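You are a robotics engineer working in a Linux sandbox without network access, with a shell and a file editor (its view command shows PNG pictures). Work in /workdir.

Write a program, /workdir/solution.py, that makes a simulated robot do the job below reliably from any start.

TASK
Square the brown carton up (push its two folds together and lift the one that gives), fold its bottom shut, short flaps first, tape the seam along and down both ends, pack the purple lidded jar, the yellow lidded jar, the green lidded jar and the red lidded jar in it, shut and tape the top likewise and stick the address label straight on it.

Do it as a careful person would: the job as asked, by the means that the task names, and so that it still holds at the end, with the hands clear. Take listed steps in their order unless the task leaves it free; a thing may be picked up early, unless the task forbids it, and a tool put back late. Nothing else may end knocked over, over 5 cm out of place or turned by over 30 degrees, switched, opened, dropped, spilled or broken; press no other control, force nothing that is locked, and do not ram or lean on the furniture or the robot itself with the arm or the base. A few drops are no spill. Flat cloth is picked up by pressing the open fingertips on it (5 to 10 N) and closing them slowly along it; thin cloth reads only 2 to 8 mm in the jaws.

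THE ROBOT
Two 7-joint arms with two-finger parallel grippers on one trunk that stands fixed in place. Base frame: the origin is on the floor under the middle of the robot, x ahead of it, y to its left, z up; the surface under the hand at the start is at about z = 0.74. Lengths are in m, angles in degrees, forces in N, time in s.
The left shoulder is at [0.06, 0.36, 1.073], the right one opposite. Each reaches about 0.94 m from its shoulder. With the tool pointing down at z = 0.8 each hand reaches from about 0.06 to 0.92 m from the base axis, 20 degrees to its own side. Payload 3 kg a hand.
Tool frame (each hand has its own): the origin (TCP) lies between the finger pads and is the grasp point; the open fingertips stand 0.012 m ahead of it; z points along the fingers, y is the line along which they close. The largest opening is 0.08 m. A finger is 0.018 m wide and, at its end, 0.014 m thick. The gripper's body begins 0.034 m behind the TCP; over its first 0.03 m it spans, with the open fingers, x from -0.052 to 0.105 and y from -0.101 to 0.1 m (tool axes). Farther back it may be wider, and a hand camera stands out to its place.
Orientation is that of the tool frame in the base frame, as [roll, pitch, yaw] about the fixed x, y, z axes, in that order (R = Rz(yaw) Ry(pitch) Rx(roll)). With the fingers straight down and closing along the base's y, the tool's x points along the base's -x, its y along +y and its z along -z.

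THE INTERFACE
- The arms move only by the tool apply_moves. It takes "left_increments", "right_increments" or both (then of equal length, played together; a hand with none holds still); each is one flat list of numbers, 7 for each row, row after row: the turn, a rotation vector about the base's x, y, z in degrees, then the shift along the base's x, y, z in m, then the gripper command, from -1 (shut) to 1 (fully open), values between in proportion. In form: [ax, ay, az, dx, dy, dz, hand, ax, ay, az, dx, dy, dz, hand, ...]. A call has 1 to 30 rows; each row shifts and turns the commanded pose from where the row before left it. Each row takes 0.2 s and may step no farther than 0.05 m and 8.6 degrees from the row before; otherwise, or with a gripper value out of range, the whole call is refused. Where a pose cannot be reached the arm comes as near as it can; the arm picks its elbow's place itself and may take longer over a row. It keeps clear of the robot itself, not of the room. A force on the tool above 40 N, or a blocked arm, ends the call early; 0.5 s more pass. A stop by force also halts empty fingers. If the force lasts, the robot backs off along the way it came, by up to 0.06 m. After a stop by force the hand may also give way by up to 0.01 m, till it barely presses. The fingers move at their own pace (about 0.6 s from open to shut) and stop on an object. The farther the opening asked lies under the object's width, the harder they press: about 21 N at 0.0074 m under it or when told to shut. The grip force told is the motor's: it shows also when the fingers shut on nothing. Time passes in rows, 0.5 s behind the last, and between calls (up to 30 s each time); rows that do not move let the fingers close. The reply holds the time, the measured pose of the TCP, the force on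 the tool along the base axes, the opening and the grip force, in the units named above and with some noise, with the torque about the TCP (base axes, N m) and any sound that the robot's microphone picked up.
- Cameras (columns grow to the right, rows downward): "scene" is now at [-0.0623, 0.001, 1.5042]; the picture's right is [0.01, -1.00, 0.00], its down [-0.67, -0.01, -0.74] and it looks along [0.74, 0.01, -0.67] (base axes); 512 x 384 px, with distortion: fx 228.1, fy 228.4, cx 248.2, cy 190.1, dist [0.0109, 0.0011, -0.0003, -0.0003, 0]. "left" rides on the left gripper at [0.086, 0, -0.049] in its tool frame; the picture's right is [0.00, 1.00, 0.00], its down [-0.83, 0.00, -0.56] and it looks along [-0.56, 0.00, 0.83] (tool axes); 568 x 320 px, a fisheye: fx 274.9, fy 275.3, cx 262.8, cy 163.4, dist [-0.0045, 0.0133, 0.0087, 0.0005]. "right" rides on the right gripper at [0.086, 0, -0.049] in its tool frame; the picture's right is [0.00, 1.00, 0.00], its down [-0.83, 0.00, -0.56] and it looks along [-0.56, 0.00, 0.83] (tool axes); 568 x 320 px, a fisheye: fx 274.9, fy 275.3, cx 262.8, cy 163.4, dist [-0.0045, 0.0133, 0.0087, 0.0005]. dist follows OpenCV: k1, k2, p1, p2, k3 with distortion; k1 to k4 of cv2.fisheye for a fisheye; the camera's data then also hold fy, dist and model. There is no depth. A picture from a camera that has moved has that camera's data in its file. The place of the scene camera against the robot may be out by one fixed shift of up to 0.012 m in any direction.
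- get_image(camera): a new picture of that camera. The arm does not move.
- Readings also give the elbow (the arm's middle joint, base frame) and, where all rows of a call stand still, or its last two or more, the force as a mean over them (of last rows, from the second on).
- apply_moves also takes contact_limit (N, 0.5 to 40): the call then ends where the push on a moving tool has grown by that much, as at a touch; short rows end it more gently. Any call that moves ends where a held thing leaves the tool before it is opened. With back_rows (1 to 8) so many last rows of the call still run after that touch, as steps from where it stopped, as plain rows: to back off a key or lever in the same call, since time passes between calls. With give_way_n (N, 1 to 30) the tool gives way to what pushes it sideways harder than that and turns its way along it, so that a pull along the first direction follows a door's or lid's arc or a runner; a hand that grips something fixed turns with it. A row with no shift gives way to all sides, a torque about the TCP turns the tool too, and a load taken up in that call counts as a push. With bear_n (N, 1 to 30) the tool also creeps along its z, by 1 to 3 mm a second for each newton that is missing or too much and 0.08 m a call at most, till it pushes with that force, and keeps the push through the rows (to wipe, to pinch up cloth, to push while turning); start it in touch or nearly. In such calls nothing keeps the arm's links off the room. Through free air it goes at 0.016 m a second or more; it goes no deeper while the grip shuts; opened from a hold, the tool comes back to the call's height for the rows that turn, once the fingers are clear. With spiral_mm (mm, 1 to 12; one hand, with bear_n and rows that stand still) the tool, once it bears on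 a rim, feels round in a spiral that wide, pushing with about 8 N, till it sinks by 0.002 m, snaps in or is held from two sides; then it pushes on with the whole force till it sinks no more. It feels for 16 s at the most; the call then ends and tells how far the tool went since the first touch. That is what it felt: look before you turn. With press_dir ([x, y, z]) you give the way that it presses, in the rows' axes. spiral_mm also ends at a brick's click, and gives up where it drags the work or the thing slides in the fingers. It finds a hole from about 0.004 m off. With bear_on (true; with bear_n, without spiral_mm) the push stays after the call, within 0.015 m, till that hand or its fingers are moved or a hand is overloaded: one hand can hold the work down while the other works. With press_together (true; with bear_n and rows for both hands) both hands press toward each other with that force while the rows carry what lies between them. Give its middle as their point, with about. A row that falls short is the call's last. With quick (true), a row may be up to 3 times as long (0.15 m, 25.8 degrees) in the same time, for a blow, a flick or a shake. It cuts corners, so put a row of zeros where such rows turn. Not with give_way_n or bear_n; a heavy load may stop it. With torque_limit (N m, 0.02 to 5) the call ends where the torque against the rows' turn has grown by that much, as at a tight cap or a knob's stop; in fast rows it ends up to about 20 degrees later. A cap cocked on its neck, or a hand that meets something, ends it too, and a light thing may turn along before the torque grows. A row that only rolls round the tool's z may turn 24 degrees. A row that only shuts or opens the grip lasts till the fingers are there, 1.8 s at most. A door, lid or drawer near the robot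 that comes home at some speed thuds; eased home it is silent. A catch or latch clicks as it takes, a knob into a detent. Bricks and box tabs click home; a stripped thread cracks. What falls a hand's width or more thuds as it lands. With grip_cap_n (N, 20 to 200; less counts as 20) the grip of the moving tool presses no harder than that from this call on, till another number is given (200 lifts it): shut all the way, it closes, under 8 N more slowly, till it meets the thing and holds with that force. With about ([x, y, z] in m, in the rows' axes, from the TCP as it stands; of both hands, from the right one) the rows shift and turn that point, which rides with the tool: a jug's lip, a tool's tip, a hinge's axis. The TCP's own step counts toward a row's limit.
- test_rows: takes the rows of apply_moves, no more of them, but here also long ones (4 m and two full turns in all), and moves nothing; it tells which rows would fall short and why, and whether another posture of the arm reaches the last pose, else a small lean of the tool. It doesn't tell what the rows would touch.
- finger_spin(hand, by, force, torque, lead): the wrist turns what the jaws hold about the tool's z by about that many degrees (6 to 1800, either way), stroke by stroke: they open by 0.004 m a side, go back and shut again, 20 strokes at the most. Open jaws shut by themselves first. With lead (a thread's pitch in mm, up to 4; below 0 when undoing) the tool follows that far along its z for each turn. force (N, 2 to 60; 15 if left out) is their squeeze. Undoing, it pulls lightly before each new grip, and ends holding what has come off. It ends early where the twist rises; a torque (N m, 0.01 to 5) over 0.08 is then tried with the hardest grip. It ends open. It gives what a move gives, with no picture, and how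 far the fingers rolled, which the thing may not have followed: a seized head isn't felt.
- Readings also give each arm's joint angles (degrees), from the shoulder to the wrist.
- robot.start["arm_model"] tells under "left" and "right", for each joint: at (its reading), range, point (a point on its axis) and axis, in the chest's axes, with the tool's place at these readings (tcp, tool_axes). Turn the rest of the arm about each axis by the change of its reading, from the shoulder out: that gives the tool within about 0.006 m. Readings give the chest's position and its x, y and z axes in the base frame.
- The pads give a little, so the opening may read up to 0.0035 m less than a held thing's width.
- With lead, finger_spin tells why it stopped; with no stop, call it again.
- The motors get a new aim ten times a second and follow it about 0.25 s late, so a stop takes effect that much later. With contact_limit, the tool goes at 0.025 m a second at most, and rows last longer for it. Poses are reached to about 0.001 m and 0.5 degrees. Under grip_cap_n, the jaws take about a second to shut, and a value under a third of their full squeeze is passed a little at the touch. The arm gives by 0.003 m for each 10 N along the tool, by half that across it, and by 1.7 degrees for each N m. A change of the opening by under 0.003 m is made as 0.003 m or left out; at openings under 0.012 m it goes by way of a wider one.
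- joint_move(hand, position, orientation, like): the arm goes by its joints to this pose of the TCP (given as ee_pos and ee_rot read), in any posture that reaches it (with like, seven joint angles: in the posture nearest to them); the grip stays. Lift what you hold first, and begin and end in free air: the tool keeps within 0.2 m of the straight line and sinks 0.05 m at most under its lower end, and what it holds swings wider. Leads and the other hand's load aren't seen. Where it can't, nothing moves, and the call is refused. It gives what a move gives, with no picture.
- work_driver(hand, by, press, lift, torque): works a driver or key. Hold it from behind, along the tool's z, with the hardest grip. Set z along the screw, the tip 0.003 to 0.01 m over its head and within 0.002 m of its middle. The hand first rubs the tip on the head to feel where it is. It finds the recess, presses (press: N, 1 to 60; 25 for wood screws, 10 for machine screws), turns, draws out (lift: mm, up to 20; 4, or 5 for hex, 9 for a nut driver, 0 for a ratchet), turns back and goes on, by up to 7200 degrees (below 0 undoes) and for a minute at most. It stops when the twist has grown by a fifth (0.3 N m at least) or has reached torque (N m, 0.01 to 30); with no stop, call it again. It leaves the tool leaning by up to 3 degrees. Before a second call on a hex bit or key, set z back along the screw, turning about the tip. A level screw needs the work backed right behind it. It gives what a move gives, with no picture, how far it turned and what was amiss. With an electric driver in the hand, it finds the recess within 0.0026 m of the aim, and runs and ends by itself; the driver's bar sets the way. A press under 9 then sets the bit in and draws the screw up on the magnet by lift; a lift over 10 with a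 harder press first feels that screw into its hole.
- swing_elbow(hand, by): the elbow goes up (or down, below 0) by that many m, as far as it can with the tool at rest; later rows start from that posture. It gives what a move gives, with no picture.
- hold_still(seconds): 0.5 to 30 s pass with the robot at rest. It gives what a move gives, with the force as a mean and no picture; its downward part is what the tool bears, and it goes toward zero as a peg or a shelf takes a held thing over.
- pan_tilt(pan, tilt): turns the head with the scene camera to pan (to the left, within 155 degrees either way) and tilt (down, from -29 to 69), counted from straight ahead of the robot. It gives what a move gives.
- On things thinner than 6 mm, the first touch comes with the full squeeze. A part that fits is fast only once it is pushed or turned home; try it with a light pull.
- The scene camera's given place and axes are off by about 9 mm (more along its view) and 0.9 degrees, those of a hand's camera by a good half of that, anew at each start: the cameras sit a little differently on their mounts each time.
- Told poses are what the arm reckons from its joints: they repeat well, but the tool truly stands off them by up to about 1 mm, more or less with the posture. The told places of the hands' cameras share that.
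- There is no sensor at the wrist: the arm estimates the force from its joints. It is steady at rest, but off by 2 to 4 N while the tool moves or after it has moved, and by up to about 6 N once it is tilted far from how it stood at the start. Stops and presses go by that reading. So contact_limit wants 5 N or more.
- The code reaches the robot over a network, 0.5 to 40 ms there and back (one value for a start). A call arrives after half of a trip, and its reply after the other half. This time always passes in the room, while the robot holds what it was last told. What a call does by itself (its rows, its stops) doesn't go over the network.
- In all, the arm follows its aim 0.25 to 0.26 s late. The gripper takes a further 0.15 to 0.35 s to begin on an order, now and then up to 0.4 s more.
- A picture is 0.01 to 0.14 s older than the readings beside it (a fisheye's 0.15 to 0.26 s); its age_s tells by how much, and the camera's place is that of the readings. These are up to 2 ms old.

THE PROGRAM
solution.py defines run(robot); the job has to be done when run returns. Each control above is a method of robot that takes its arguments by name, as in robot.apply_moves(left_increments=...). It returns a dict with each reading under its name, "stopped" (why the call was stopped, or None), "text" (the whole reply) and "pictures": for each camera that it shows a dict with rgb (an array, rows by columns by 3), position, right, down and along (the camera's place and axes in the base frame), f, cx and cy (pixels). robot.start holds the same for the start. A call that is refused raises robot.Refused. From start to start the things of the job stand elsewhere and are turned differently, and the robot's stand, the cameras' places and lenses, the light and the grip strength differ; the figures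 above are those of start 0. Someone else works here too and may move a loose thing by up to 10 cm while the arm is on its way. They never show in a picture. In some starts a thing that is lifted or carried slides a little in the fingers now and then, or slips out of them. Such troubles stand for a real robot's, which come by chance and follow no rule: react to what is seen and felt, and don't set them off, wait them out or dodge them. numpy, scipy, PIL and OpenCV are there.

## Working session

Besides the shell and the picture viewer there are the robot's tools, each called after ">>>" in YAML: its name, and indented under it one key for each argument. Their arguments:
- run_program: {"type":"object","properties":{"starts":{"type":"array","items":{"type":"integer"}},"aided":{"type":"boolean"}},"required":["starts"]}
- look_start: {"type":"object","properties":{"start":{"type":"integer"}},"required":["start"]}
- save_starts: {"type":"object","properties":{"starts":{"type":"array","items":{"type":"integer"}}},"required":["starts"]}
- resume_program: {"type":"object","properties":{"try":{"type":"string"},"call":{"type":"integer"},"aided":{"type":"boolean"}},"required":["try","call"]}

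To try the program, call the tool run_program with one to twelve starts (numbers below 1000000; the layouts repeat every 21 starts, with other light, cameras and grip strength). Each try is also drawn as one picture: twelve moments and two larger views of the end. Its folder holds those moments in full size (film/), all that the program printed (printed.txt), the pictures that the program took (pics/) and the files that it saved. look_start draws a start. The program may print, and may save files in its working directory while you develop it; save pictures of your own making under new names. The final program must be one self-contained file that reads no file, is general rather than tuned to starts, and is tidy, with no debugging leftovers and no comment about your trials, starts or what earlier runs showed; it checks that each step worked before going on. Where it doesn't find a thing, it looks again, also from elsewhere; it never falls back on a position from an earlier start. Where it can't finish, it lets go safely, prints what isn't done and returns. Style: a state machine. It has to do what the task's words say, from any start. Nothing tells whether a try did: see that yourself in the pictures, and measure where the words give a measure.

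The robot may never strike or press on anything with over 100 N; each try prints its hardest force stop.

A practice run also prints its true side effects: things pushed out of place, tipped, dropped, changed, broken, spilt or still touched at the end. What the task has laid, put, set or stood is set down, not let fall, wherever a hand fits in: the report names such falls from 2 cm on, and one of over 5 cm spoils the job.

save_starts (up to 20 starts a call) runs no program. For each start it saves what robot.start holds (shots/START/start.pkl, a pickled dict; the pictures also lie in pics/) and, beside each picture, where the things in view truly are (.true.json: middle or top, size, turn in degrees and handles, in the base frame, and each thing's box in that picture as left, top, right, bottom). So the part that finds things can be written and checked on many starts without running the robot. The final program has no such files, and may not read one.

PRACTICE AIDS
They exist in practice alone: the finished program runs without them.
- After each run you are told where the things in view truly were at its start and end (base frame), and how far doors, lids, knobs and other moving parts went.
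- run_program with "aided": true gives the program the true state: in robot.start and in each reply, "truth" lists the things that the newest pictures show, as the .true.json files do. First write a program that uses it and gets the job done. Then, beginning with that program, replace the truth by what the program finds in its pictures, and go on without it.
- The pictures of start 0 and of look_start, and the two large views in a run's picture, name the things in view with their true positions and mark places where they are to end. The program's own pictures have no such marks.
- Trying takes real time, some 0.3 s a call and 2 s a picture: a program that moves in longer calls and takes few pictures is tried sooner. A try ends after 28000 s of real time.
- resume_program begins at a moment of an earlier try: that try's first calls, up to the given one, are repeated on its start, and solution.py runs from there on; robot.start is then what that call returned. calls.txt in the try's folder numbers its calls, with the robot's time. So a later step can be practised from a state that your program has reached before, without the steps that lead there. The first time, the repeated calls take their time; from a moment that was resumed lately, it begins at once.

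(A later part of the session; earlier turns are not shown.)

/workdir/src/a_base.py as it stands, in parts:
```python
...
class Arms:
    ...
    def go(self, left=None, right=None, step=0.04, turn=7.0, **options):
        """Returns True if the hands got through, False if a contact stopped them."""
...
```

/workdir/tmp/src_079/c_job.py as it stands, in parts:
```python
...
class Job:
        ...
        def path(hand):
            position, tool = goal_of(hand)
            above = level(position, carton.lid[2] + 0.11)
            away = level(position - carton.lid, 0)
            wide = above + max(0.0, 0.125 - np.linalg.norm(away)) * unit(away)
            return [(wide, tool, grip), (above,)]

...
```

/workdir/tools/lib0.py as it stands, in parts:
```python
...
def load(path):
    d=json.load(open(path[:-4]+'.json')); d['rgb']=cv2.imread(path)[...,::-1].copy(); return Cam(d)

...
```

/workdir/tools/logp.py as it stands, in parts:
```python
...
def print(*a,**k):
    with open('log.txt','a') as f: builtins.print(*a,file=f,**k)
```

```bash
cd /workdir && ls runs/079_start62/pics | head -8; python3 - <<'E'
import glob,json,os
for s in (62,64,66):
    d=f'runs/079_start{s}'
    calls=[l.split() for l in open(d+'/calls.txt')]
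    print(s,len(calls))
    fs=sorted(glob.glob(d+'/pics/*.png'))
    print(' '.join(os.path.basename(f)[:-4].replace('_right','R').replace('_left','L') for f in fs))
E
cat runs/079_start62/pics/$(ls runs/079_start62/pics | grep json | sed -n 40p); cat src/dev.py
```

```text
000_left.json
000_left.png
000_right.json
000_right.png
000_scene.json
000_scene.png
003_left.json
003_left.png
62 586
000L 000R 000_scene 003L 004R 008L 009R 012L 013R 017L 018R 021L 022R 026L 027R 035L 036R 064L 065R 082R 095L 096R 110L 111R 124L 125R 157L 158R 167R 170R 179R 184R 189R 194R 207R 224R 227L 228R 237R 240R 248R 253R 258R 287R 301R 304R 307R 310R 313R 332R 335R 338R 341R 344R 368R 372R 375R 378R 381R 397R 400R 403R 406R 409R 430L 431R 434R 437R 440R 443R 446R 454L 455R 458R 461R 464R 467R 470R 477L 478R 481R 484R 488R 491R 494R 501L 502R 505R 508R 511R 514R 517R 525L 526R 529R 532R 535R 538R 541R 548L 549R 553R 556R 559R 562R 565R 572L 573R 576R 579R 582R 585R 588R 596L 597R 600R 603R 606R 609R 612R 619L 620R 623R 626R 630R 633R 636R
64 389
000L 000R 000_scene 003L 004R 008L 009R 012L 013R 017L 018R 021L 022R 026L 027R 035L 036R 064L 065R 082R 095L 096R 110L 111R 124L 125R 157L 158R 168R 171R 180R 185R 190R 228L 229R 232L 233R 236R 248L 249R 253R 265L 266R 269L 270R 273R 286L 287R 291R 304L 305R 308R 321L 322R 325R 338L 339R 342R 355L 356R 359R 372L 373R 376R 389L 390R 393R 406L 407R 410R 423L 424R 427R
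66 825
000L 000R 000_scene 003L 004R 008L 009R 012L 013R 017L 018R 021L 022R 026L 027R 035L 036R 064L 065R 082R 095L 096R 110L 111R 124L 125R 157L 158R 167R 170R 179R 184R 189R 194R 207R 224R 227L 228R 237R 240R 248R 253R 258R 290R 299R 302L 303R 306L 307R 311L 312R 332L 333R 346L 347R 360L 361R 365L 368L 383L 384R 388L 391L 406L 407R 412L 415L 429L 430R 435L 438L 452L 453R 464L 465R 477L 478R 507L 508R 516R 519R 527R 531R 537R 564R 572R 575R 578R 581R 584R 593L 594R 597R 600R 603R 606R 609R 617L 618R 621R 624R 627R 630R 634R 642L 643R 646R 649R 652R 655R 658R 666L 667R 670R 673R 677R 680R 683R 691L 692R 695R 698R 701R 704R 707R 715L 716R 720R 723R 726R 729R 732R 740L 741R 744R 747R 750R 753R 756R 765L 766R 769R 772R 775R 778R 781R 789L 790R 793R 796R 799R 802R 805R 813L 814R 818R 821R 824R 827R 830R 838L 839R 842R 845R 848R 851R 854R 862L 863R 867R 870R 873R 876R 879R
{"position": [0.5699, -0.4712, 0.9238], "right": [-0.162, 0.9868, -0.0045], "down": [0.6312, 0.1071, 0.7682], "along": [0.7586, 0.1216, -0.6402], "f": 274.9, "cx": 262.8, "cy": 163.4, "fy": 275.3, "dist": [-0.0045, 0.0133, 0.0087, 0.0005], "model": "fisheye", "age_s": 0.198}

# ================================================================ DEV HARNESS (never in the final program)
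import sys, pickle, base64, builtins, inspect, json, time


def log(*a):
    with open('log.txt', 'a') as f:
        builtins.print(*a, file=f)


def r1(a, n=1):
    return [round(float(x), n) for x in a]


HAND_BOXES = dict(body=((-0.032, -0.1, -0.105), (0.032, 0.1, -0.034)), box=((-0.052, -0.035, -0.10), (-0.03, 0.035, -0.034)),
                  stalk=((0.03, -0.02, -0.075), (0.105, 0.02, -0.034)), wrist=((-0.045, -0.045, -0.27), (0.045, 0.045, -0.10)))


def box_points(lo, hi):
    g = [np.linspace(a, b, max(2, int((b - a) / 0.02) + 1)) for a, b in zip(lo, hi)]
    return np.array(np.meshgrid(*g)).reshape(3, -1).T


HAND_PTS = {k: box_points(*b) for k, b in HAND_BOXES.items()}


def box_dist(P, lo, hi):
    return np.linalg.norm(np.maximum(0, np.maximum(np.array(lo) - P, P - np.array(hi))), axis=1).min()


def clearances(before, kw, things):
    worst = {}
    poses = {}
    n = 1
    for h in HANDS:
        p, R = vec(*before[h + '_ee_pos']), Rotation.from_euler('xyz', before[h + '_ee_rot'], degrees=True).as_matrix()
        poses[h] = [(p, R)]
        for row in np.reshape(kw.get(h + '_increments', []), (-1, 7)):
            p, R = p + row[3:6], Rotation.from_rotvec(row[:3], degrees=True).as_matrix() @ R
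            poses[h].append((p, R))
        n = max(n, len(poses[h]))
    obst = {'table': (vec(0.95, 0, 0.72), np.eye(3), vec(0.4, 0.7, 0.02)), 'leaflet': (vec(1.0, 0, 0.85), np.eye(3), vec(0.04, 0.25, 0.12))}
    for name, t in things.items():
        if 'jar' in name or 'label' in name or 'gun' in name:
            if t['centre'][2] < 0.82 and t.get('size'):
                obst[name.split()[0] if 'jar' in name else name.split()[-1]] = (vec(*t['centre']), rot(Z, t['yaw']), vec(*t['size']) / 2)
    for i in range(n):
        P = {h: poses[h][min(i, len(poses[h]) - 1)] for h in HANDS}
        for h in HANDS:
            if len(poses[h]) == 1:
                continue
            o = HANDS[1 - HANDS.index(h)]
            for part, pts in HAND_PTS.items():
                W = pts @ P[h][1].T + P[h][0]
                L = (W - P[o][0]) @ P[o][1]
                for other, b in HAND_BOXES.items():
                    k = 'hands'
                    d = box_dist(L, *b)
                    if d < worst.get(k, (9,))[0]:
                        worst[k] = (d, f'{h[0]}.{part}-{other}')
                for k, (c, R, half) in obst.items():
                    d = box_dist((W - c) @ R, -half, half)
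                    if d < worst.get(k, (9,))[0]:
                        worst[k] = (d, f'{h[0]}.{part}')
    return ' '.join(f'[{k} {w} {d * 1000:.0f}]' for k, (d, w) in worst.items() if d < (0.02 if k == 'hands' else 0.012) and not (k == 'gun' and w[0] == 'r'))


class Proxy:
    """counts and logs the calls; keeps the truth"""

    def __init__(s, robot, first):
        s.r, s.n, s.start, s.Refused = robot, first, robot.start, robot.Refused
        s.things = {t['name']: t for t in robot.start.get('truth') or []}
        s.fresh = set()
        s.job = None

    def __getattr__(s, name):
        def f(**kw):
            where = [f'{x.function}:{x.lineno}' for x in inspect.stack(0)[1:8]
                     if x.function not in ('call', 'go', 'move', 'both', 'f', 'run', 'set_grip', 'swing', 'wait', 'shoot', 'work', 'bear_down')][:1]
            s.n += 1
            near = clearances(s.job.arms.reading, kw, s.things) if name == 'apply_moves' else ''
            try:
                r = getattr(s.r, name)(**kw)
            except s.r.Refused as e:
                log(s.n, name, where, 'REFUSED', e)
                raise
            for t in r.get('truth') or []:
                s.things[t['name']] = t
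                s.fresh.add(t['name'])
            if name == 'hold_still' and kw['seconds'] < 1:
                return r
            if name == 'get_image':
                p = dict(r['pictures'][kw['camera']])
                rec = dict(n=s.n, cam=kw['camera'], pic=p, truth=r.get('truth'), where=where, state=s.job and s.job.state,
                           reading={k: v for k, v in s.job.arms.reading.items() if k not in ('pictures', 'truth', 'text', 'arm_model')})
                rec['pic']['rgb'] = cv2.imencode('.png', np.ascontiguousarray(p['rgb']))[1].tobytes()
                if KEEP:
                    pickle.dump(rec, open(f'view_{s.n:04d}.pkl', 'wb'))
                return r
            hs = [h for h in HANDS if h + '_increments' in kw or kw.get('hand') == h] or HANDS
            line = f"{s.n} t{r['time']:.0f} {where[0] if where else name}"
            for h in hs:
                line += (f" |{h[0].upper()} {r1(1000 * vec(*r[h + '_ee_pos']), None)} F{r1(r[h + '_wrist_force'])} g{r[h + '_finger_gap'] * 1000:.1f}")
                q = r[h + '_joint angles']
                m = np.minimum(np.array(q) - [-164, -99, -164, 6, -164, -33, -209], np.array([164, 99, 164, 174, 164, 179, 119]) - q)
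                if VERBOSE or m.min() < 12:
                    line += f" q{r1(q, None)}"
                tq = vec(*r[h + '_wrist_torque'])
                if np.abs(tq).max() > 0.5:
                    line += f" T{r1(tq, 2)}"
            line = line.replace(', ', ',')
            for l in r['text'].splitlines():
                if l.startswith('heard') or 'reach' in l:
                    line += ' >> ' + l[:150]
            if r['stopped']:
                line += ' STOP ' + str(r['stopped'])
            log(line + (' NEAR ' + near if near else ''))
            return r
        return f


def abbreviate(P, names):
    c = P.things.get('brown carton', {})
    s = f"c={c.get('centre')} yaw={c.get('yaw')} tilt={c.get('tilt')} "
    s += ' '.join(''.join(w[0] if w != 'back' else 'k' for w in n.split()[2:]) + '=' + str(round(t['now']))
                  for n, t in sorted(P.things.items()) if 'now' in t and 'carton' in n and n in names)
    return s


def plain(v):
    if isinstance(v, Load):
        return ('__load__', *v)
    if isinstance(v, (Flat, Carton, Gun)):
        return ('__obj__', type(v).__name__, dict(v.__dict__))
    return v


NOTES = []


def note(*a):
    NOTES.append(a)


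def true_carton(T, guess):
    walls = ['brown carton', 'brown carton back wall', 'brown carton left wall', 'brown carton right wall']
    f, k, l, r = (vec(*T[n]['centre']) for n in walls)
    mid = (f + k + l + r) / 4
    u = unit(level(r - l, 0)); u *= np.sign(u @ guess.u)
    return mid, math.degrees(math.atan2(u[1], u[0]))


class LogEyes(Eyes):
    """logs what is found, and how far from the truth where there is one"""

    def report(s, method, args, out):
        P = s.arms.robot
        scores = [np.round(np.ravel(n[2]), 2).tolist() if n[0] != 'tape' else round(float(np.min(n[2])), 2) for n in NOTES]
        NOTES.clear()
        T = {k: v for k, v in P.things.items() if k in P.fresh}
        text, err = str(out), ''
        try:
            if out is not None and method == 'flat':
                text = f'{r1(out.middle[:2] * 1000, None)} yaw {out.yaw:.1f} angle {out.angle:.0f}'
                t = T['brown carton']; err = r1([*(out.middle - t['centre'])[:2] * 1000, out.yaw - t['yaw'] - 90])
            if out is not None and method == 'carton':
                text = f'{r1(out.lid[:2] * 1000, None)} yaw {out.yaw:.1f} skew {out.skew:.1f} {r1(out.flaps.values(), None)}'
                mid, yaw = true_carton(T, out); err = r1([*(out.lid - mid)[:2] * 1000, out.yaw - yaw])
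            if out is not None and method == 'jar':
                text = f'{args[1]} {r1(out * 1000, None)}'
                err = r1((out - T[args[1] + ' lidded jar']['centre'] - 0.032 * Z) * 1000)
            if out is not None and method == 'fallen_jar':
                text = f'{args[1]} {r1(out[0] * 1000, None)} yaw {out[1]:.0f}'
                t = T[args[1] + ' lidded jar']
                err = r1([*(out[0] - t['centre']) * 1000, (out[1] - t['yaw'] + 45) % 90 - 45])
            if out is not None and method in ('gun', 'gun_again'):
                text = f'{r1(out.handle * 1000, None)} ypr {r1([out.yaw, out.pitch, out.roll], None)}'
                t = T['red tape gun']
                err = r1([*(out.at(vec(0.0915, 0.017, 0)) - t['centre']) * 1000, (out.yaw - t['yaw'] + 45) % 90 - 45])
            if out is not None and method == 'label':
                text = f'{r1(out[0][:2] * 1000, None)} yaw {out[1]:.1f}'
                t = T['red tape gun' if method == 'gun' else 'address label']
                err = r1([*(out[0] - t['centre'])[:2] * 1000, (out[1] - t['yaw'] + 45) % 90 - 45])
        except KeyError:
            pass
        if not (method == 'jar' and len(args) > 4 and out is None):
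            log(f'   {method.upper()} {text} score {scores}'.replace(', ', ','), f'ERR {err}'.replace(', ', ',') if err else '')
        if KEEP and method not in ('taped', 'handle_seated'):
            pickle.dump(dict(method=method, args=[plain(x) for x in args[1:]], first=P.n - len(s.latest) + 1, last=P.n, out=plain(out),
                             state=P.job.state, things=T, mount=s.mount), open(f'case_{P.n:04d}_{len(T) and method or method}.pkl', 'wb'))
        return out

    def shoot(s, *hands):
        s.arms.robot.fresh = set()
        return Eyes.shoot(s, *hands)

    def calibrate(s, hand, views):
        ok = Eyes.calibrate(s, hand, views)
        log('   MOUNT', hand, r1(s.mount[hand][:3] * 1000), r1(np.degrees(s.mount[hand][3:]), 2), ok)
        return ok


for _m in ('flat', 'carton', 'jar', 'fallen_jar', 'gun', 'gun_again', 'label', 'taped', 'handle_seated'):
    def _f(s, *a, _m=_m, **k):
        f = Eyes.__dict__[_m]
        return s.report(_m, a, f.__func__(*a, **k) if isinstance(f, staticmethod) else f(s, *a))
    setattr(LogEyes, _m, _f)


def snapshot(job):
    A = job.arms
    keep = {k: v for k, v in job.__dict__.items() if k not in ('arms', 'eyes', 'step')}
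    eyes = {k: v for k, v in job.eyes.__dict__.items() if k not in ('arms', 'latest')}
    pickle.dump(dict(n=A.robot.n, job={k: plain(v) for k, v in keep.items()}, eyes={k: plain(v) for k, v in eyes.items()},
                     aim=A.aim, grip=A.grip, things=A.robot.things), open(f'snap_{A.robot.n:04d}_{job.state}.pkl', 'wb'))


def restore(job, S):
    def rich(v):
        if isinstance(v, tuple) and len(v) == 5 and isinstance(v[0], str) and v[0] == '__load__':
            return Load(*v[1:])
        if isinstance(v, tuple) and len(v) == 3 and isinstance(v[0], str) and v[0] == '__obj__':
            o = object.__new__(globals()[v[1]]); o.__dict__.update(v[2]); return o
        return v
    job.__dict__.update({k: rich(v) for k, v in S['job'].items()})
    job.eyes.__dict__.update({k: rich(v) for k, v in S['eyes'].items()})
    job.arms.aim, job.arms.grip = S['aim'], S['grip']
    job.arms.robot.things = {**S['things'], **job.arms.robot.things}


class Halt(BaseException):
    pass


def run(robot):
    S = pickle.loads(base64.b64decode(SNAP)) if SNAP else None
    P = Proxy(robot, S['n'] if S else 0)
    job = Job(P)
    P.job = job
    if EYES:
        job.eyes = globals()[EYES](job.arms)
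    if S:
        restore(job, S)
        if job.carton is not None and not hasattr(job.carton, 'shut'):
            job.carton.shut = False
    if BEGIN:
        job.state = BEGIN
    step = job.step
    def stepped():
        log(f'== {job.state} (after call {P.n})' + (f' jut {job.jut * 1000:.1f} hang {job.hanging:.1f}' if job.state in ('tape_near_end', 'return_gun') else ''))
        snapshot(job)
        if job.state == UNTIL:
            raise Halt
        try:
            return step()
        except Setback as e:
            log('SETBACK', job.state, e)
            P.fresh = set()
            for c in ('left', 'right', 'scene'):
                job.arms.call('get_image', camera=c)
            T = P.things
            log('   TRUTH', ' '.join(f"{k.split()[0 if 'jar' in k else -1]}{r1(1000 * vec(*t['centre']), None)}y{t['yaw']:.0f}t{t['tilt']}".replace(', ', ',')
                                     for k, t in T.items() if k in P.fresh and 'tilt' in t and k.split()[-1] in ('jar', 'gun', 'carton', 'label')))
            if STRICT:
                raise Halt
            raise
    job.step = stepped
    try:
        job.work()
    except Halt:
        pass
    except Exception:
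        import traceback
        log(traceback.format_exc())
```

```bash
cd /workdir && cat tools/mont.py; P=runs/079_start62/pics; python3 tools/mont.py tmp/a.png 4 0.6 $P/{189,194,207,224,237,240,248,253,258,287,301,304,307,310,313,332,335,338,341,344,368,372,375,378,381,397,400,403,406,409,434,437}_right.png; P=runs/079_start66/pics; python3 tools/mont.py tmp/b.png 4 0.6 $P/{179,184,189,194,207,224,516,519,527,531,537,564,572,575,578,581}_right.png;  P=runs/079_start64/pics; python3 tools/mont.py tmp/c.png 3 0.75 $P/{229,233,236,249,253,266}_right.png $P/{228,232,248}_left.png
```

```text
import sys,cv2,numpy as np
# mont.py out cols scale files... (suffix :r rotates 180)
out,cols,sc=sys.argv[1],int(sys.argv[2]),float(sys.argv[3])
ims=[]
for f in sys.argv[4:]:
    r=f.endswith(':r'); f=f[:-2] if r else f
    im=cv2.imread(f)
    if r: im=im[::-1,::-1].copy()
    im=cv2.resize(im,None,fx=sc,fy=sc,interpolation=cv2.INTER_CUBIC if sc>1 else cv2.INTER_AREA)
    cv2.putText(im,f.split('/')[-1][:-4],(3,12),0,0.45,(0,255,255),1)
    ims.append(im)
H=max(i.shape[0] for i in ims);W=max(i.shape[1] for i in ims)
ims=[cv2.copyMakeBorder(i,0,H-i.shape[0],0,W-i.shape[1],0) for i in ims]
while len(ims)%cols: ims.append(ims[0]*0)
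cv2.imwrite(out,np.vstack([np.hstack(ims[i:i+cols]) for i in range(0,len(ims),cols)]))
```

View /workdir/tmp/a.png

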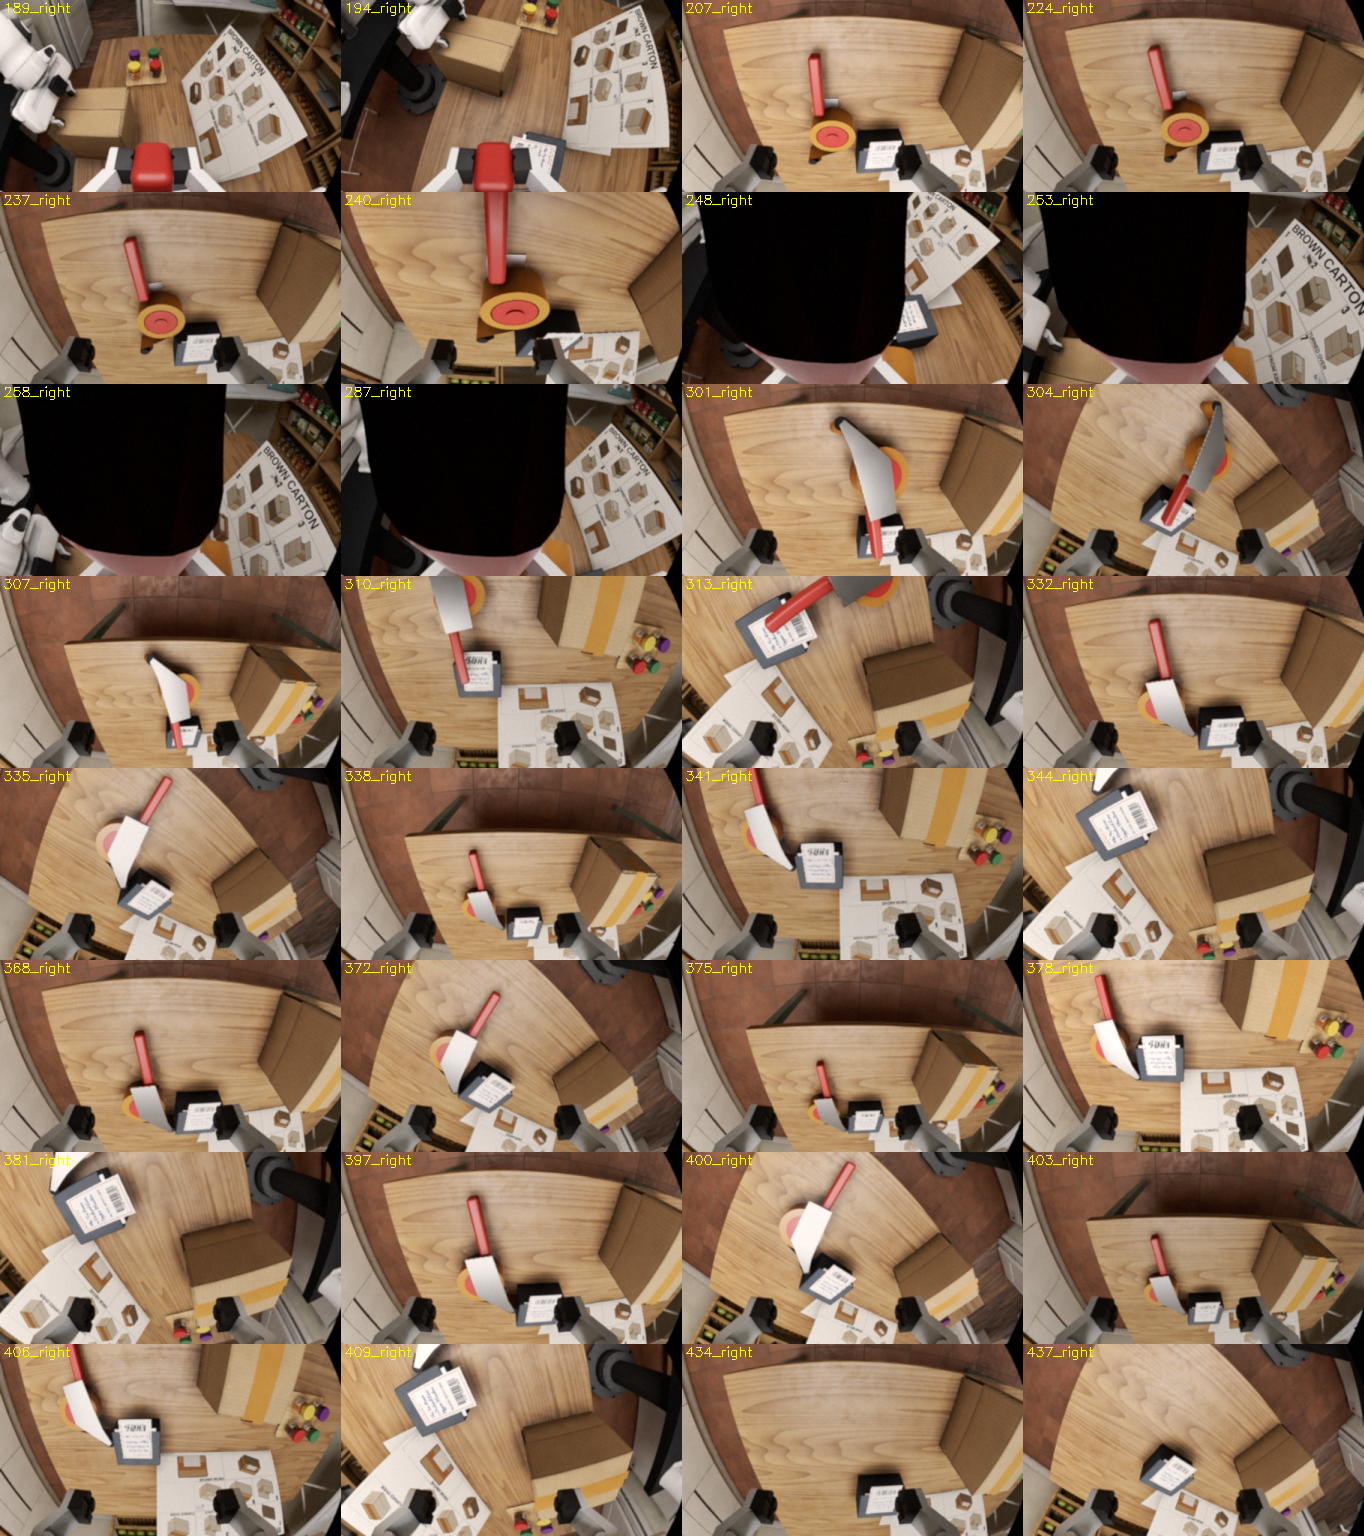

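View /workdir/tmp/b.png

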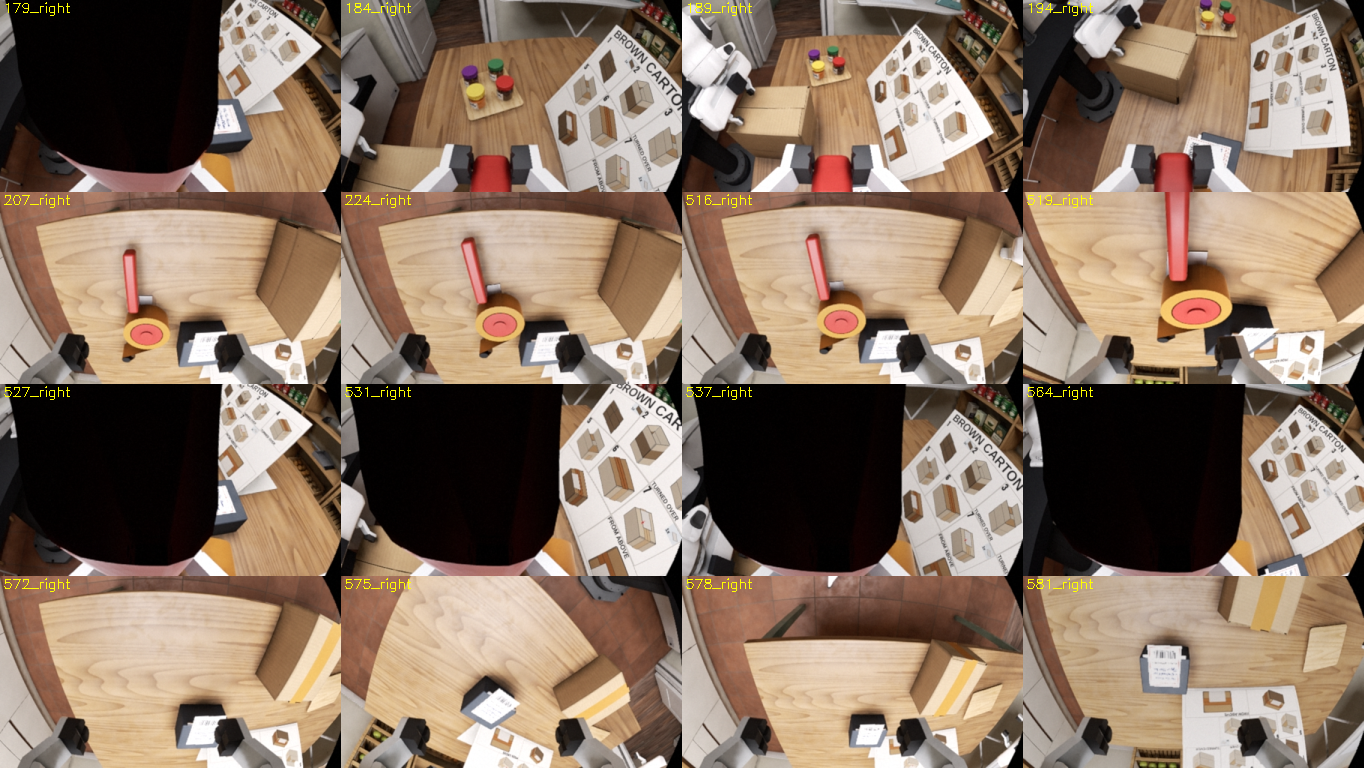

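View /workdir/tmp/c.png

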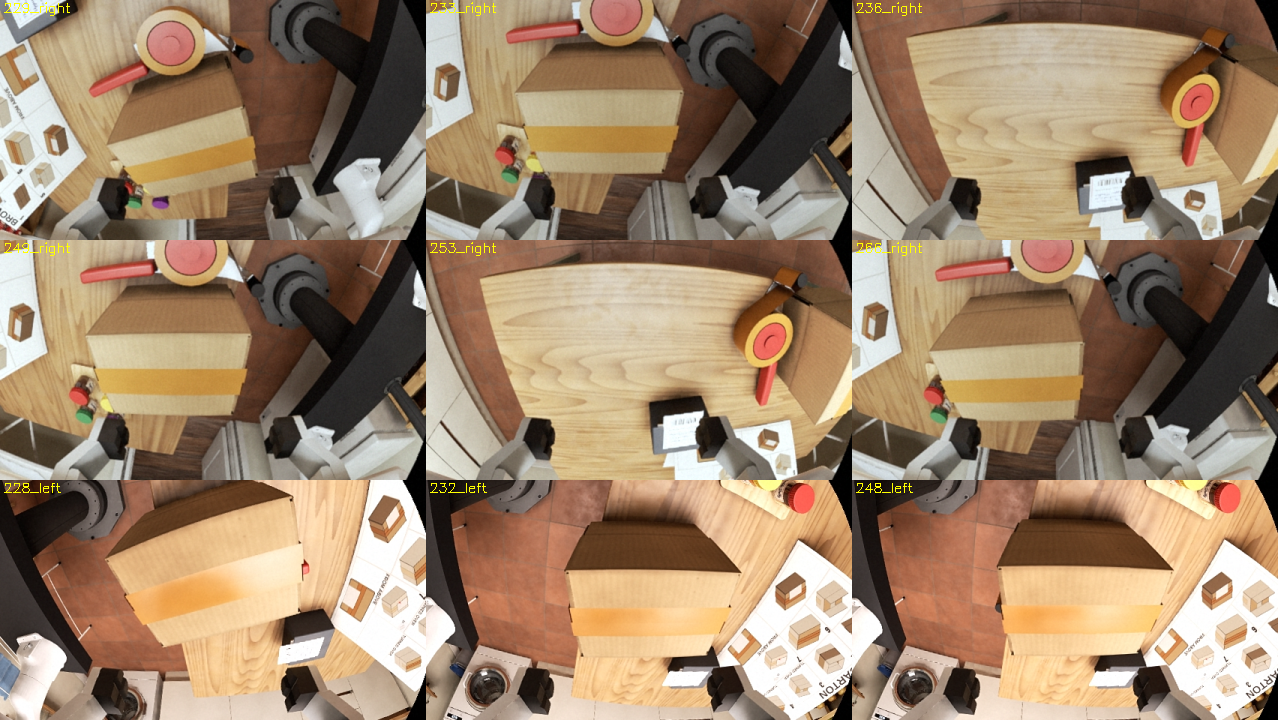

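```bash
cd /workdir && python3 - <<'E'
import glob,json,os
for s,rng in ((62,(255,290)),(66,(500,535)),(63,(170,225))):
    d=f'runs/079_start{s}'
    calls=[l.split() for l in open(d+'/calls.txt')]
    fs=sorted(glob.glob(d+'/pics/*.png'))
    fs=[f for f in fs if not os.path.basename(f).startswith('000')]
    k=0;last=0;out=[]
    for c in calls:
        t=float(c[1]); tag=''
        if c[3]=='get_image':
            tag=os.path.basename(fs[k])[:-4]+str(json.load(open(fs[k][:-4]+'.json'))['position']); k+=1
        if rng[0]<=int(c[0])<=rng[1]: out.append(f"{c[0]}:{c[3][:5]}+{t-last:.1f} {tag}")
        last=t
    print(s,' | '.join(out)); print()
E
cat tools/ev.py; cat exp/s7.py; for d in runs/067* runs/069* runs/073* runs/077* runs/078*; do echo -n "$(basename $d): lifts $(grep -c '^== carry_gun' $d/log.txt) setb $(grep -c 'left the tool\|has slid' $d/log.txt); "; done
```

```text
62 255:apply+6.5  | 256:apply+3.5  | 257:apply+1.5  | 258:apply+1.8  | 259:apply+0.9  | 260:apply+1.9  | 261:hold_+1.0  | 262:get_i+0.1 301_right[0.5123, -0.4195, 1.0482] | 263:apply+2.4  | 264:hold_+1.0  | 265:get_i+0.1 304_right[0.5933, -0.5048, 1.1287] | 266:apply+3.0  | 267:hold_+1.0  | 268:get_i+0.0 307_right[0.3838, -0.3996, 1.1279] | 269:apply+3.4  | 270:hold_+1.0  | 271:get_i+0.1 310_right[0.632, -0.2596, 1.1486] | 272:apply+3.0  | 273:hold_+1.0  | 274:get_i+0.0 313_right[0.731, -0.3614, 1.0887] | 275:apply+12.9  | 276:apply+2.6  | 277:apply+1.4  | 278:apply+1.1  | 279:apply+2.5  | 280:apply+2.0  | 281:apply+1.1  | 282:apply+2.5  | 283:apply+6.8  | 284:apply+3.3  | 285:apply+1.3  | 286:apply+5.1  | 287:apply+1.7  | 288:apply+2.6  | 289:apply+2.0  | 290:hold_+1.1 

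66 500:apply+0.7  | 501:apply+0.7  | 502:apply+0.8  | 503:apply+0.7  | 504:apply+1.1  | 505:apply+1.1  | 506:apply+1.1  | 507:apply+1.1  | 508:apply+5.8  | 509:apply+3.0  | 510:apply+1.0  | 511:apply+1.6  | 512:hold_+1.0  | 513:get_i+0.0 564_right[0.6217, -0.2594, 1.1716] | 514:apply+5.5  | 515:apply+6.5  | 516:apply+2.2  | 517:apply+2.2  | 518:apply+0.9  | 519:apply+2.0  | 520:hold_+1.0  | 521:get_i+0.0 572_right[0.5143, -0.4181, 1.0488] | 522:apply+2.5  | 523:hold_+1.0  | 524:get_i+0.0 575_right[0.5945, -0.5052, 1.1288] | 525:apply+2.0  | 526:hold_+1.0  | 527:get_i+0.0 578_right[0.3834, -0.4002, 1.1286] | 528:apply+3.4  | 529:hold_+1.0  | 530:get_i+0.0 581_right[0.6324, -0.2615, 1.1491] | 531:apply+3.5  | 532:hold_+1.0  | 533:get_i+0.0 584_right[0.7321, -0.3598, 1.0888] | 534:hold_+1.9  | 535:apply+1.8 

63 170:apply+3.4  | 171:apply+0.9  | 172:apply+4.3  | 173:apply+0.9  | 174:apply+0.9  | 175:apply+0.8  | 176:apply+5.9  | 177:apply+2.9  | 178:apply+6.6  | 179:apply+1.5  | 180:apply+0.8  | 181:apply+0.7  | 182:apply+0.7  | 183:apply+0.7  | 184:apply+1.1  | 185:apply+0.8  | 186:apply+1.1  | 187:apply+1.1  | 188:apply+0.7  | 189:apply+1.1  | 190:apply+5.8  | 191:apply+2.3  | 192:apply+0.9  | 193:apply+1.5  | 194:hold_+1.0  | 195:get_i+0.0 228_right[0.6453, -0.2563, 1.2388] | 196:apply+7.5  | 197:apply+6.6  | 198:apply+0.8  | 199:apply+2.1  | 200:apply+2.2  | 201:apply+0.9  | 202:apply+2.1  | 203:hold_+1.0  | 204:get_i+0.1 238_right[0.5134, -0.4189, 1.0465] | 205:apply+4.5  | 206:hold_+1.0  | 207:get_i+0.0 241_left[0.637, 0.1071, 1.0943] | 208:get_i+0.0 242_right[0.6062, -0.2519, 1.0947] | 209:apply+4.3  | 210:hold_+1.0  | 211:get_i+0.1 245_left[0.4234, -0.0284, 1.0453] | 212:get_i+0.0 246_right[0.8614, -0.1195, 1.0693] | 213:apply+3.4  | 214:hold_+1.0  | 215:get_i+0.1 250_left[0.6362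, 0.1065, 1.0936] | 216:get_i+0.0 251_right[0.6103, -0.253, 1.0946] | 217:apply+3.3  | 218:joint+4.0  | 219:apply+3.1  | 220:joint+4.1  | 221:apply+1.6  | 222:apply+1.5  | 223:apply+1.4  | 224:apply+1.5  | 225:apply+6.5 

#!/usr/bin/env python3
"""ev.py run start before after [pattern]: lines round each setback, compact"""
import sys,re,glob
r,s=sys.argv[1].split('s'); b,a=int(sys.argv[2]),int(sys.argv[3]); pat=sys.argv[4] if len(sys.argv)>4 else 'SETBACK'
L=open(glob.glob(f'/workdir/runs/{int(r):03d}_start{s}/log.txt')[0]).read().splitlines()
keep=set()
for i,l in enumerate(L):
    if re.search(pat,l): keep|=set(range(max(0,i-b),min(len(L),i+a+1)))
last=-2
for i in sorted(keep):
    l=L[i]
    l=re.sub(r'; the commanded pose.*','',l); l=re.sub(r' q\[[^]]*\]','',l); l=l.replace('the held thing left the tool','LEFT').replace('(right hand)','')
    if 'TRUTH carton' in l or '   TRUTH ' in l: l='   TRUTH '+' '.join(w for w in l.split() if w.startswith(('gun','carton')))
    if l.startswith('SETBACK') and 'stopped' in l: continue
    print(('' if i-last<=2 else '..\n')+l[:int(sys.argv[5]) if len(sys.argv)>5 else 150]); last=i
# fetch the gun again and again (real carton) until it slips; then the real program goes on
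LOOP = dict(count=collections.Counter(), over=set())
def looping(self):
    return self.carton.upright not in LOOP['over'] and LOOP['count'][self.carton.upright] <= 22

_far = Job.tape_far_end
def tape_far_end(self):
    up = self.carton.upright
    LOOP['count'][up] += 1
    if not looping(self):
        return _far(self)
    for k in [k for k in self.visits if k[0] in ('take_gun', 'carry_gun', 'tape_far_end', 'return_gun', 'seize_gun')]:
        del self.visits[k]
    self.arms.go(right=self.roller_at(AT_WALL + 0.012, -0.05, 5), step=0.02)
    self.check_seat()
    over = FEEDER_TOP + 0.015 - TABLE
    self.arms.go(right=[self.nose_down(self.carton.at(AT_WALL + 0.055, v, 0), over) for v in (-0.04, -0.15)] + [self.nose_down(self.gun_home.at(GUN_HOLD), over)], step=0.03)
    return 'return_gun'
Job.tape_far_end = tape_far_end

_seize = Job.seize_gun
def seize_gun(self):
    return 'take_gun' if looping(self) else _seize(self)
Job.seize_gun = seize_gun

def ending(name):
    old = getattr(Job, name)
    def f(self):
        if self.carton is not None and LOOP['count'][self.carton.upright] + (self.gun_astray) > 0 and looping(self):
            LOOP['over'].add(self.carton.upright)
            log('   LOOP OVER after', LOOP['count'][self.carton.upright])
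        return old(self)
    setattr(Job, name, f)
ending('recover'); ending('trail_gun')
067_start1: lifts 0 setb 2; 067_start11: lifts 0 setb 2; 067_start14: lifts 0 setb 4; 067_start15: lifts 0 setb 2; 067_start16: lifts 0 setb 0; 067_start17: lifts 0 setb 0; 067_start18: lifts 0 setb 2; 067_start3: lifts 0 setb 0; 067_start8: lifts 0 setb 0; 067_start9: lifts 0 setb 2; 069_start0: lifts 7 setb 4; 069_start1: lifts 3 setb 2; 069_start11: lifts 6 setb 3; 069_start14: lifts 6 setb 3; 069_start15: lifts 14 setb 6; 069_start18: lifts 2 setb 3; 069_start2: lifts 19 setb 0; 069_start4: lifts 16 setb 0; 069_start5: lifts 1 setb 3; 069_start9: lifts 16 setb 0; 073_start11: lifts 0 setb 8; 073_start15: lifts 0 setb 0; 073_start3: lifts 0 setb 6; 073_start42: lifts 0 setb 6; 073_start43: lifts 0 setb 0; 073_start44: lifts 0 setb 2; 073_start8: lifts 0 setb 2; 073_start9: lifts 0 setb 0; 077_start3: lifts 0 setb 2; 077_start8: lifts 0 setb 0; 078_start52: lifts 46 setb 0; 078_start53: lifts 46 setb 0; 078_start54: lifts 42 setb 0; 078_start55: lifts 46 setb 0; 078_start56: lifts 46 setb 0; 078_start57: lifts 46 setb 0; 078_start58: lifts 10 setb 0; 078_start59: lifts 46 setb 0; 078_start60: lifts 13 setb 4; 078_start61: lifts 46 setb 0; 
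```

```bash
cd /workdir
cat tools/aik.py; cat exp/s3.py; cat exp/d1.py; python3 tools/ev.py 78s52 0 26 "== tape_near_end" 210 | head -34
```

```text
"""analytic IK (q7 as parameter) and path feasibility"""
import sys; sys.path.insert(0,'/workdir/tools')
import numpy as np
from lib0 import V,rot,frame,unit,cosd,sind,X,Y,Z,DOWN
LO=np.array([-164,-99,-164,6,-164,-33,-209.]);HI=np.array([164,99,164,174,164,179,119.])
def Rz(a):
    c,s=np.cos(a),np.sin(a); o=np.zeros_like(a); return np.stack([np.stack([c,-s,o],-1),np.stack([s,c,o],-1),np.stack([o,o,o+1],-1)],-2)
def Ry(a):
    c,s=np.cos(a),np.sin(a); o=np.zeros_like(a); return np.stack([np.stack([c,o,s],-1),np.stack([o,o+1,o],-1),np.stack([-s,o,c],-1)],-2)
T=lambda R:np.swapaxes(R,-1,-2)
mv=lambda R,v:np.einsum('...ij,...j->...i',R,v)
def aik(h,p,R,dq=1.0):
    sg=1 if h=='right' else -1
    S=V(0.06,-0.36*sg,1.073)
    q7=np.radians(np.arange(-209,119.01,dq))
    R6=R@Rz(-sg*q7)
    W=p-R[:,2]*0.2071+0.088*R6[:,:,0]
    d=S-W; L=np.linalg.norm(d,axis=1)
    a,b=np.hypot(.316,.0825),np.hypot(.384,.0825); al,be=np.arctan2(.0825,.316),np.arctan2(.0825,.384)
    c=(L*L-a*a-b*b)/(2*a*b); ok=np.abs(c)<=1
    out=[]
    for s4 in (1,):
        q4=s4*np.arccos(np.clip(c,-1,1))+al+be
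        # shoulder as seen from the wrist in link 4's frame
        e=V(.0825,0,-.384)+mv(Ry(-q4),V(-.0825,0,-.316))
        d6=mv(T(R6),d)
        r=np.hypot(d6[:,0],d6[:,2]); k=e[:,2]/r; ok2=ok&(np.abs(k)<=1)
        for s6 in (1,-1):
            q6=np.arctan2(-d6[:,0],d6[:,2])+s6*np.arccos(np.clip(k,-1,1))
            q6=(q6+np.radians(107))%(2*np.pi)-np.radians(107)
            d5=mv(Ry(q6),d6)
            z5=np.arctan2(e[:,1],e[:,0])-np.arctan2(d5[:,1],d5[:,0]); z5=(z5+np.pi)%(2*np.pi)-np.pi
            R3=R6@Ry(-q6)@Rz(-z5)@Ry(-q4)
            for s2 in (1,-1):
                q2=s2*np.arccos(np.clip(R3[:,2,2],-1,1))
                z1=np.arctan2(s2*R3[:,1,2],s2*R3[:,0,2]); z3=np.arctan2(s2*R3[:,2,1],-s2*R3[:,2,0])
                q=np.degrees(np.stack([sg*z1,q2,sg*z3,q4,sg*z5,q6,q7],1))
                el=S+mv(R3,V(.0825,0,.316))
                out.append(np.hstack([q,el])[ok2])
    q=np.vstack(out); m=np.minimum(q[:,:7]-LO,HI-q[:,:7]); m[:,3]=np.minimum(m[:,3],q[:,3]-28)
    m=m.min(1); k=m>0
    return q[k],m[k]
def path_margin(h,path,jump=22,dq=1.0,trace=False,elbow_min=0.85):
    """best min-margin along a continuous path"""
    prev=None; hist=[]
    for p,R in path:
        q,m=aik(h,p,R,dq); k=(q[:,9]>elbow_min)&(q[:,7]>-0.1); q,m=q[k],m[k]
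        if not len(q): return (-1,len(hist)) if trace else -1
        if prev is not None:
            D=np.abs(q[:,None,:7]-prev[0][None,:,:7]).max(2)
            s=np.where(D<jump,prev[1][None]-D*1e-3,-1); j=s.argmax(1); m=np.minimum(m,s.max(1))
            if m.max()<=0: return (-1,len(hist)) if trace else -1
        else: j=None
        prev=(q,m); hist.append((q,j))
    if not trace: return m.max()
    i=m.argmax(); best=m[i]; qs=[]
    for q,j in hist[::-1]:
        qs.append(q[i]); i=j[i] if j is not None else None
    return best,np.array(qs[::-1])
if __name__=='__main__':
    from kin import fk
    np.set_printoptions(precision=2,suppress=True,linewidth=200)
    for h in ('left','right'):
        q0=[20,40,30,100,60,50,30]; p,R,_,_=fk(h,q0); q,m=aik(h,p,R); print(q[np.abs(q[:,:7]-q0).max(1).argmin()],len(q))
# gun recovery drills: caught gun and dropped gun, without the carton
import random
def gun_truth(self, tag=''):
    P = self.arms.robot; P.fresh = set()
    self.arms.call('get_image', camera='scene')
    t = P.things.get('red tape gun')
    if t:
        c, h = vec(*t['centre']), vec(*t['handles'][0])
        log('   GUNTRUTH', tag, 'fresh' if 'red tape gun' in P.fresh else 'stale', r1(c * 1000, None), r1(h * 1000, None), t['yaw'], t['tilt'])

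def size_up(self):
    self.carton = self.on_work_spot(False)
    self.arms.go(left=(vec(0.5, 0.3, 1.05), DOWN))
    self.gun_home = self.find_gun()
    self.drills = list(DRILLS)
    self.rng = random.Random(int(self.gun_home.yaw * 1000))
    return 'take_stock'
Job.size_up = size_up

def take_stock(self):
    if self.gun_astray:
        return 'seize_gun'
    self.visits.clear()
    if not self.drills or self.arms.reading['time'] > 1000:
        raise Halt
    arms, kind = self.arms, self.drills.pop(0)
    gun = self.find_gun()
    log('   DRILL', kind)
    if kind[0] == 'caught':
        hold, tool = self.on_handle(gun)
        hold = gun.at(GUN_HOLD - kind[1] * X)
        arms.go(right=(hold - 0.14 * tool[:, 2], tool, opening(0.05)))
        self.grasp_gun('tape gun', hold, tool)
        path = self.tipping(gun.at(GUN_HOLD), gun.yaw)
        arms.go(right=[(p + (0.05 + 0.06 * k / 8) * Z, t) for k, (p, t) in enumerate(path)], step=0.02)
        arms.go(right=self.nose_down(self.carton.at(0.02, -0.22, 0), 0.19), step=0.02)
        gun_truth(self, 'hanging')
        return 'return_gun'
    hold, tool = self.on_handle(gun)
    if kind[0] == 'flip':
        hold = gun.at(GUN_TAIL); self.gun = gun
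        arms.go(right=(hold - 0.14 * tool[:, 2], tool, opening(0.05)))
        self.grasp_gun('stray gun', hold, tool)
        return 'flip_gun'
    arms.go(right=(hold - 0.14 * tool[:, 2], tool, opening(0.05)))
    self.grasp_gun('tape gun', hold, tool)
    h, U = 0.012, self.rng.uniform
    if kind[0] == 'random':
        kind, h = ('drop', U(-100, 0), U(50, 90), U(-15, 15), U(0.66, 0.74), U(-0.47, -0.36)), U(0.02, 0.16)
        log('   RANDOM', r1(kind[1:], 2), round(h, 2))
    _, yaw, pitch, roll, x, y = kind
    R = rot(Z, yaw) @ rot(Y, pitch) @ rot(X, roll)
    pts = GunShape(False).outline.mean(axis=1) - GUN_HOLD
    low = min((pts @ R.T)[:, 2].min(), (HAND_PTS['body'] @ (R @ rot(Y, -16) @ DOWN).T)[:, 2].min())
    arms.go(right=(vec(x, y, 1.0),))
    arms.go(right=[(None, rot(Z, yaw * s) @ rot(Y, pitch * s) @ rot(X, roll * s) @ rot(Y, -16) @ DOWN) for s in (0.25, 0.5, 0.75, 1)])
    arms.go(right=(vec(x, y, TABLE + h - low),), step=0.02)
    self.load = None
    arms.set_grip('right', OPEN)
    arms.go(right=arms.shifted('right', -0.08 * arms.aim['right'][1][:, 2]))
    arms.wait(1)
    self.withdraw()
    gun_truth(self, 'dropped')
    return 'seize_gun'
Job.take_stock = take_stock

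_trail = Job.trail_gun
def trail_gun(self):
    arms, (*path, end) = self.arms, self.trail()
    gun_truth(self, 'start')
    for a, b in zip(path, path[1:] + [end + 0.02 * Z]):
        for s in (0.5, 1):
            arms.go(right=(between(a, b, s),), step=0.01)
        gun_truth(self)
    self.set_down(end)
    arms.go(right=(end + 0.08 * Z,))
    return "seize_gun"
if 0 or DETAIL: Job.trail_gun = trail_gun
DETAIL=0
DRILLS=[('caught',0.097),('flip',),('drop',0,10,80,0.68,-0.45),('drop',0,10,-80,0.68,-0.45)]+[('random',)]*6
..
== tape_near_end (after call 741) jut 2.7 hang -2.1
742 t1322 roll:1381 |R [369,-51,992] F[-0.2,-2.3,-2.5] g22.1 T[-0.19,0.56,0.2] >> heard: rip
743 t1324 roll:1381 |R [354,-51,956] F[-0.8,-3.7,-2.6] g22.1 T[-0.27,0.77,0.29]
744 t1324 roll:1381 |R [354,-50,956] F[-1.2,-2.6,-1.9] g22.1 T[-0.37,0.71,0.14]
745 t1325 roll:1381 |R [358,-50,956] F[-0.7,-2.8,-2.9] g22.1 T[-0.42,0.86,0.11]
746 t1326 roll:1381 |R [360,-50,955] F[-6.5,-2.1,-1.7] g22.1 T[-0.5,1.01,0.02] >> heard: rip
747 t1327 roll:1381 |R [362,-51,955] F[-9.6,-1.5,-0.9] g22.1 T[-0.56,1.06,-0.11]
748 t1328 roll:1381 |R [362,-51,944] F[-6.8,-1.2,-2.5] g22.1 T[-0.33,0.73,0.09]
749 t1329 roll:1381 |R [363,-51,944] F[-9.3,-1.3,-2.4] g22.1 T[-0.3,0.86,-0.04] >> heard: rip
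750 t1330 roll:1381 |R [364,-51,933] F[-9.4,-0.9,-1.3] g22.1 T[-0.29,1.05,0.13]
751 t1331 roll:1381 |R [364,-50,922] F[-8.9,-1.1,-2.0] g22.1 T[-0.18,0.91,0.07] >> heard: rip
752 t1332 roll:1381 |R [363,-50,912] F[-9.4,-1.3,-1.6] g22.1 T[-0.19,0.85,0.17]
753 t1338 roll:1381 |R [458,-56,1168] F[-0.4,-2.5,-3.8] g22.1 >> heard: snap
754 t1340 tape_near_end:1449 |R [659,-233,1142] F[-0.2,-1.5,-2.9] g22.1
755 t1342 tape_near_end:1450 |L [685,-18,936] F[-0.4,-2.8,-2.3] g49.8
756 t1344 tape_near_end:1451 |L [671,88,1053] F[-0.1,-1.3,-1.2] g49.8
== return_gun (after call 756) jut 2.7 hang -2.1
   HANDLE_SEATED True score [[0.72,0.71]] 
759 t1352 return_gun:1458 |R [660,-232,968] F[-1.0,-2.4,-2.9] g22.1
760 t1359 return_gun:1459 |R [708,-480,806] F[-1.3,-0.6,-3.4] g22.1
761 t1360 return_gun:1459 |R [708,-480,794] F[-1.1,-0.8,-4.3] g22.1
762 t1362 set_down:996 |R [708,-481,766] F[-0.3,-2.2,1.9] g22.1
763 t1365 set_down:998 |R [707,-480,766] F[-0.8,-1.6,-0.2] g48.1
764 t1366 return_gun:1461 |R [708,-480,843] F[-0.7,-1.4,-0.7] g48.1
== seize_gun (after call 764)
765 t1368 find:1019 |R [602,-420,998] F[0.4,-1.1,-1.4] g80.0
   GUN [672,-494,769] ypr [20,0,0] score [[0.58]] ERR [1.0,-0.5,0.0,0.0]
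..
== tape_near_end (after call 1575) jut 6.7 hang -3.2
1576 t2834 roll:1381 |R [347,-32,923] F[0.0,-2.4,-1.9] g22.1 T[-0.14,0.64,0.24]
1577 t2835 roll:1381 |R [334,-30,888] F[-0.5,-1.7,-2.7] g22.1 T[-0.32,0.67,0.35]
1578 t2836 roll:1381 |R [333,-30,888] F[-0.3,-1.6,-2.4] g22.1 T[-0.32,0.67,0.36]
1579 t2837 roll:1381 |R [337,-30,888] F[-1.1,-1.4,-2.1] g22.1 T[-0.5,0.77,0.13]
```

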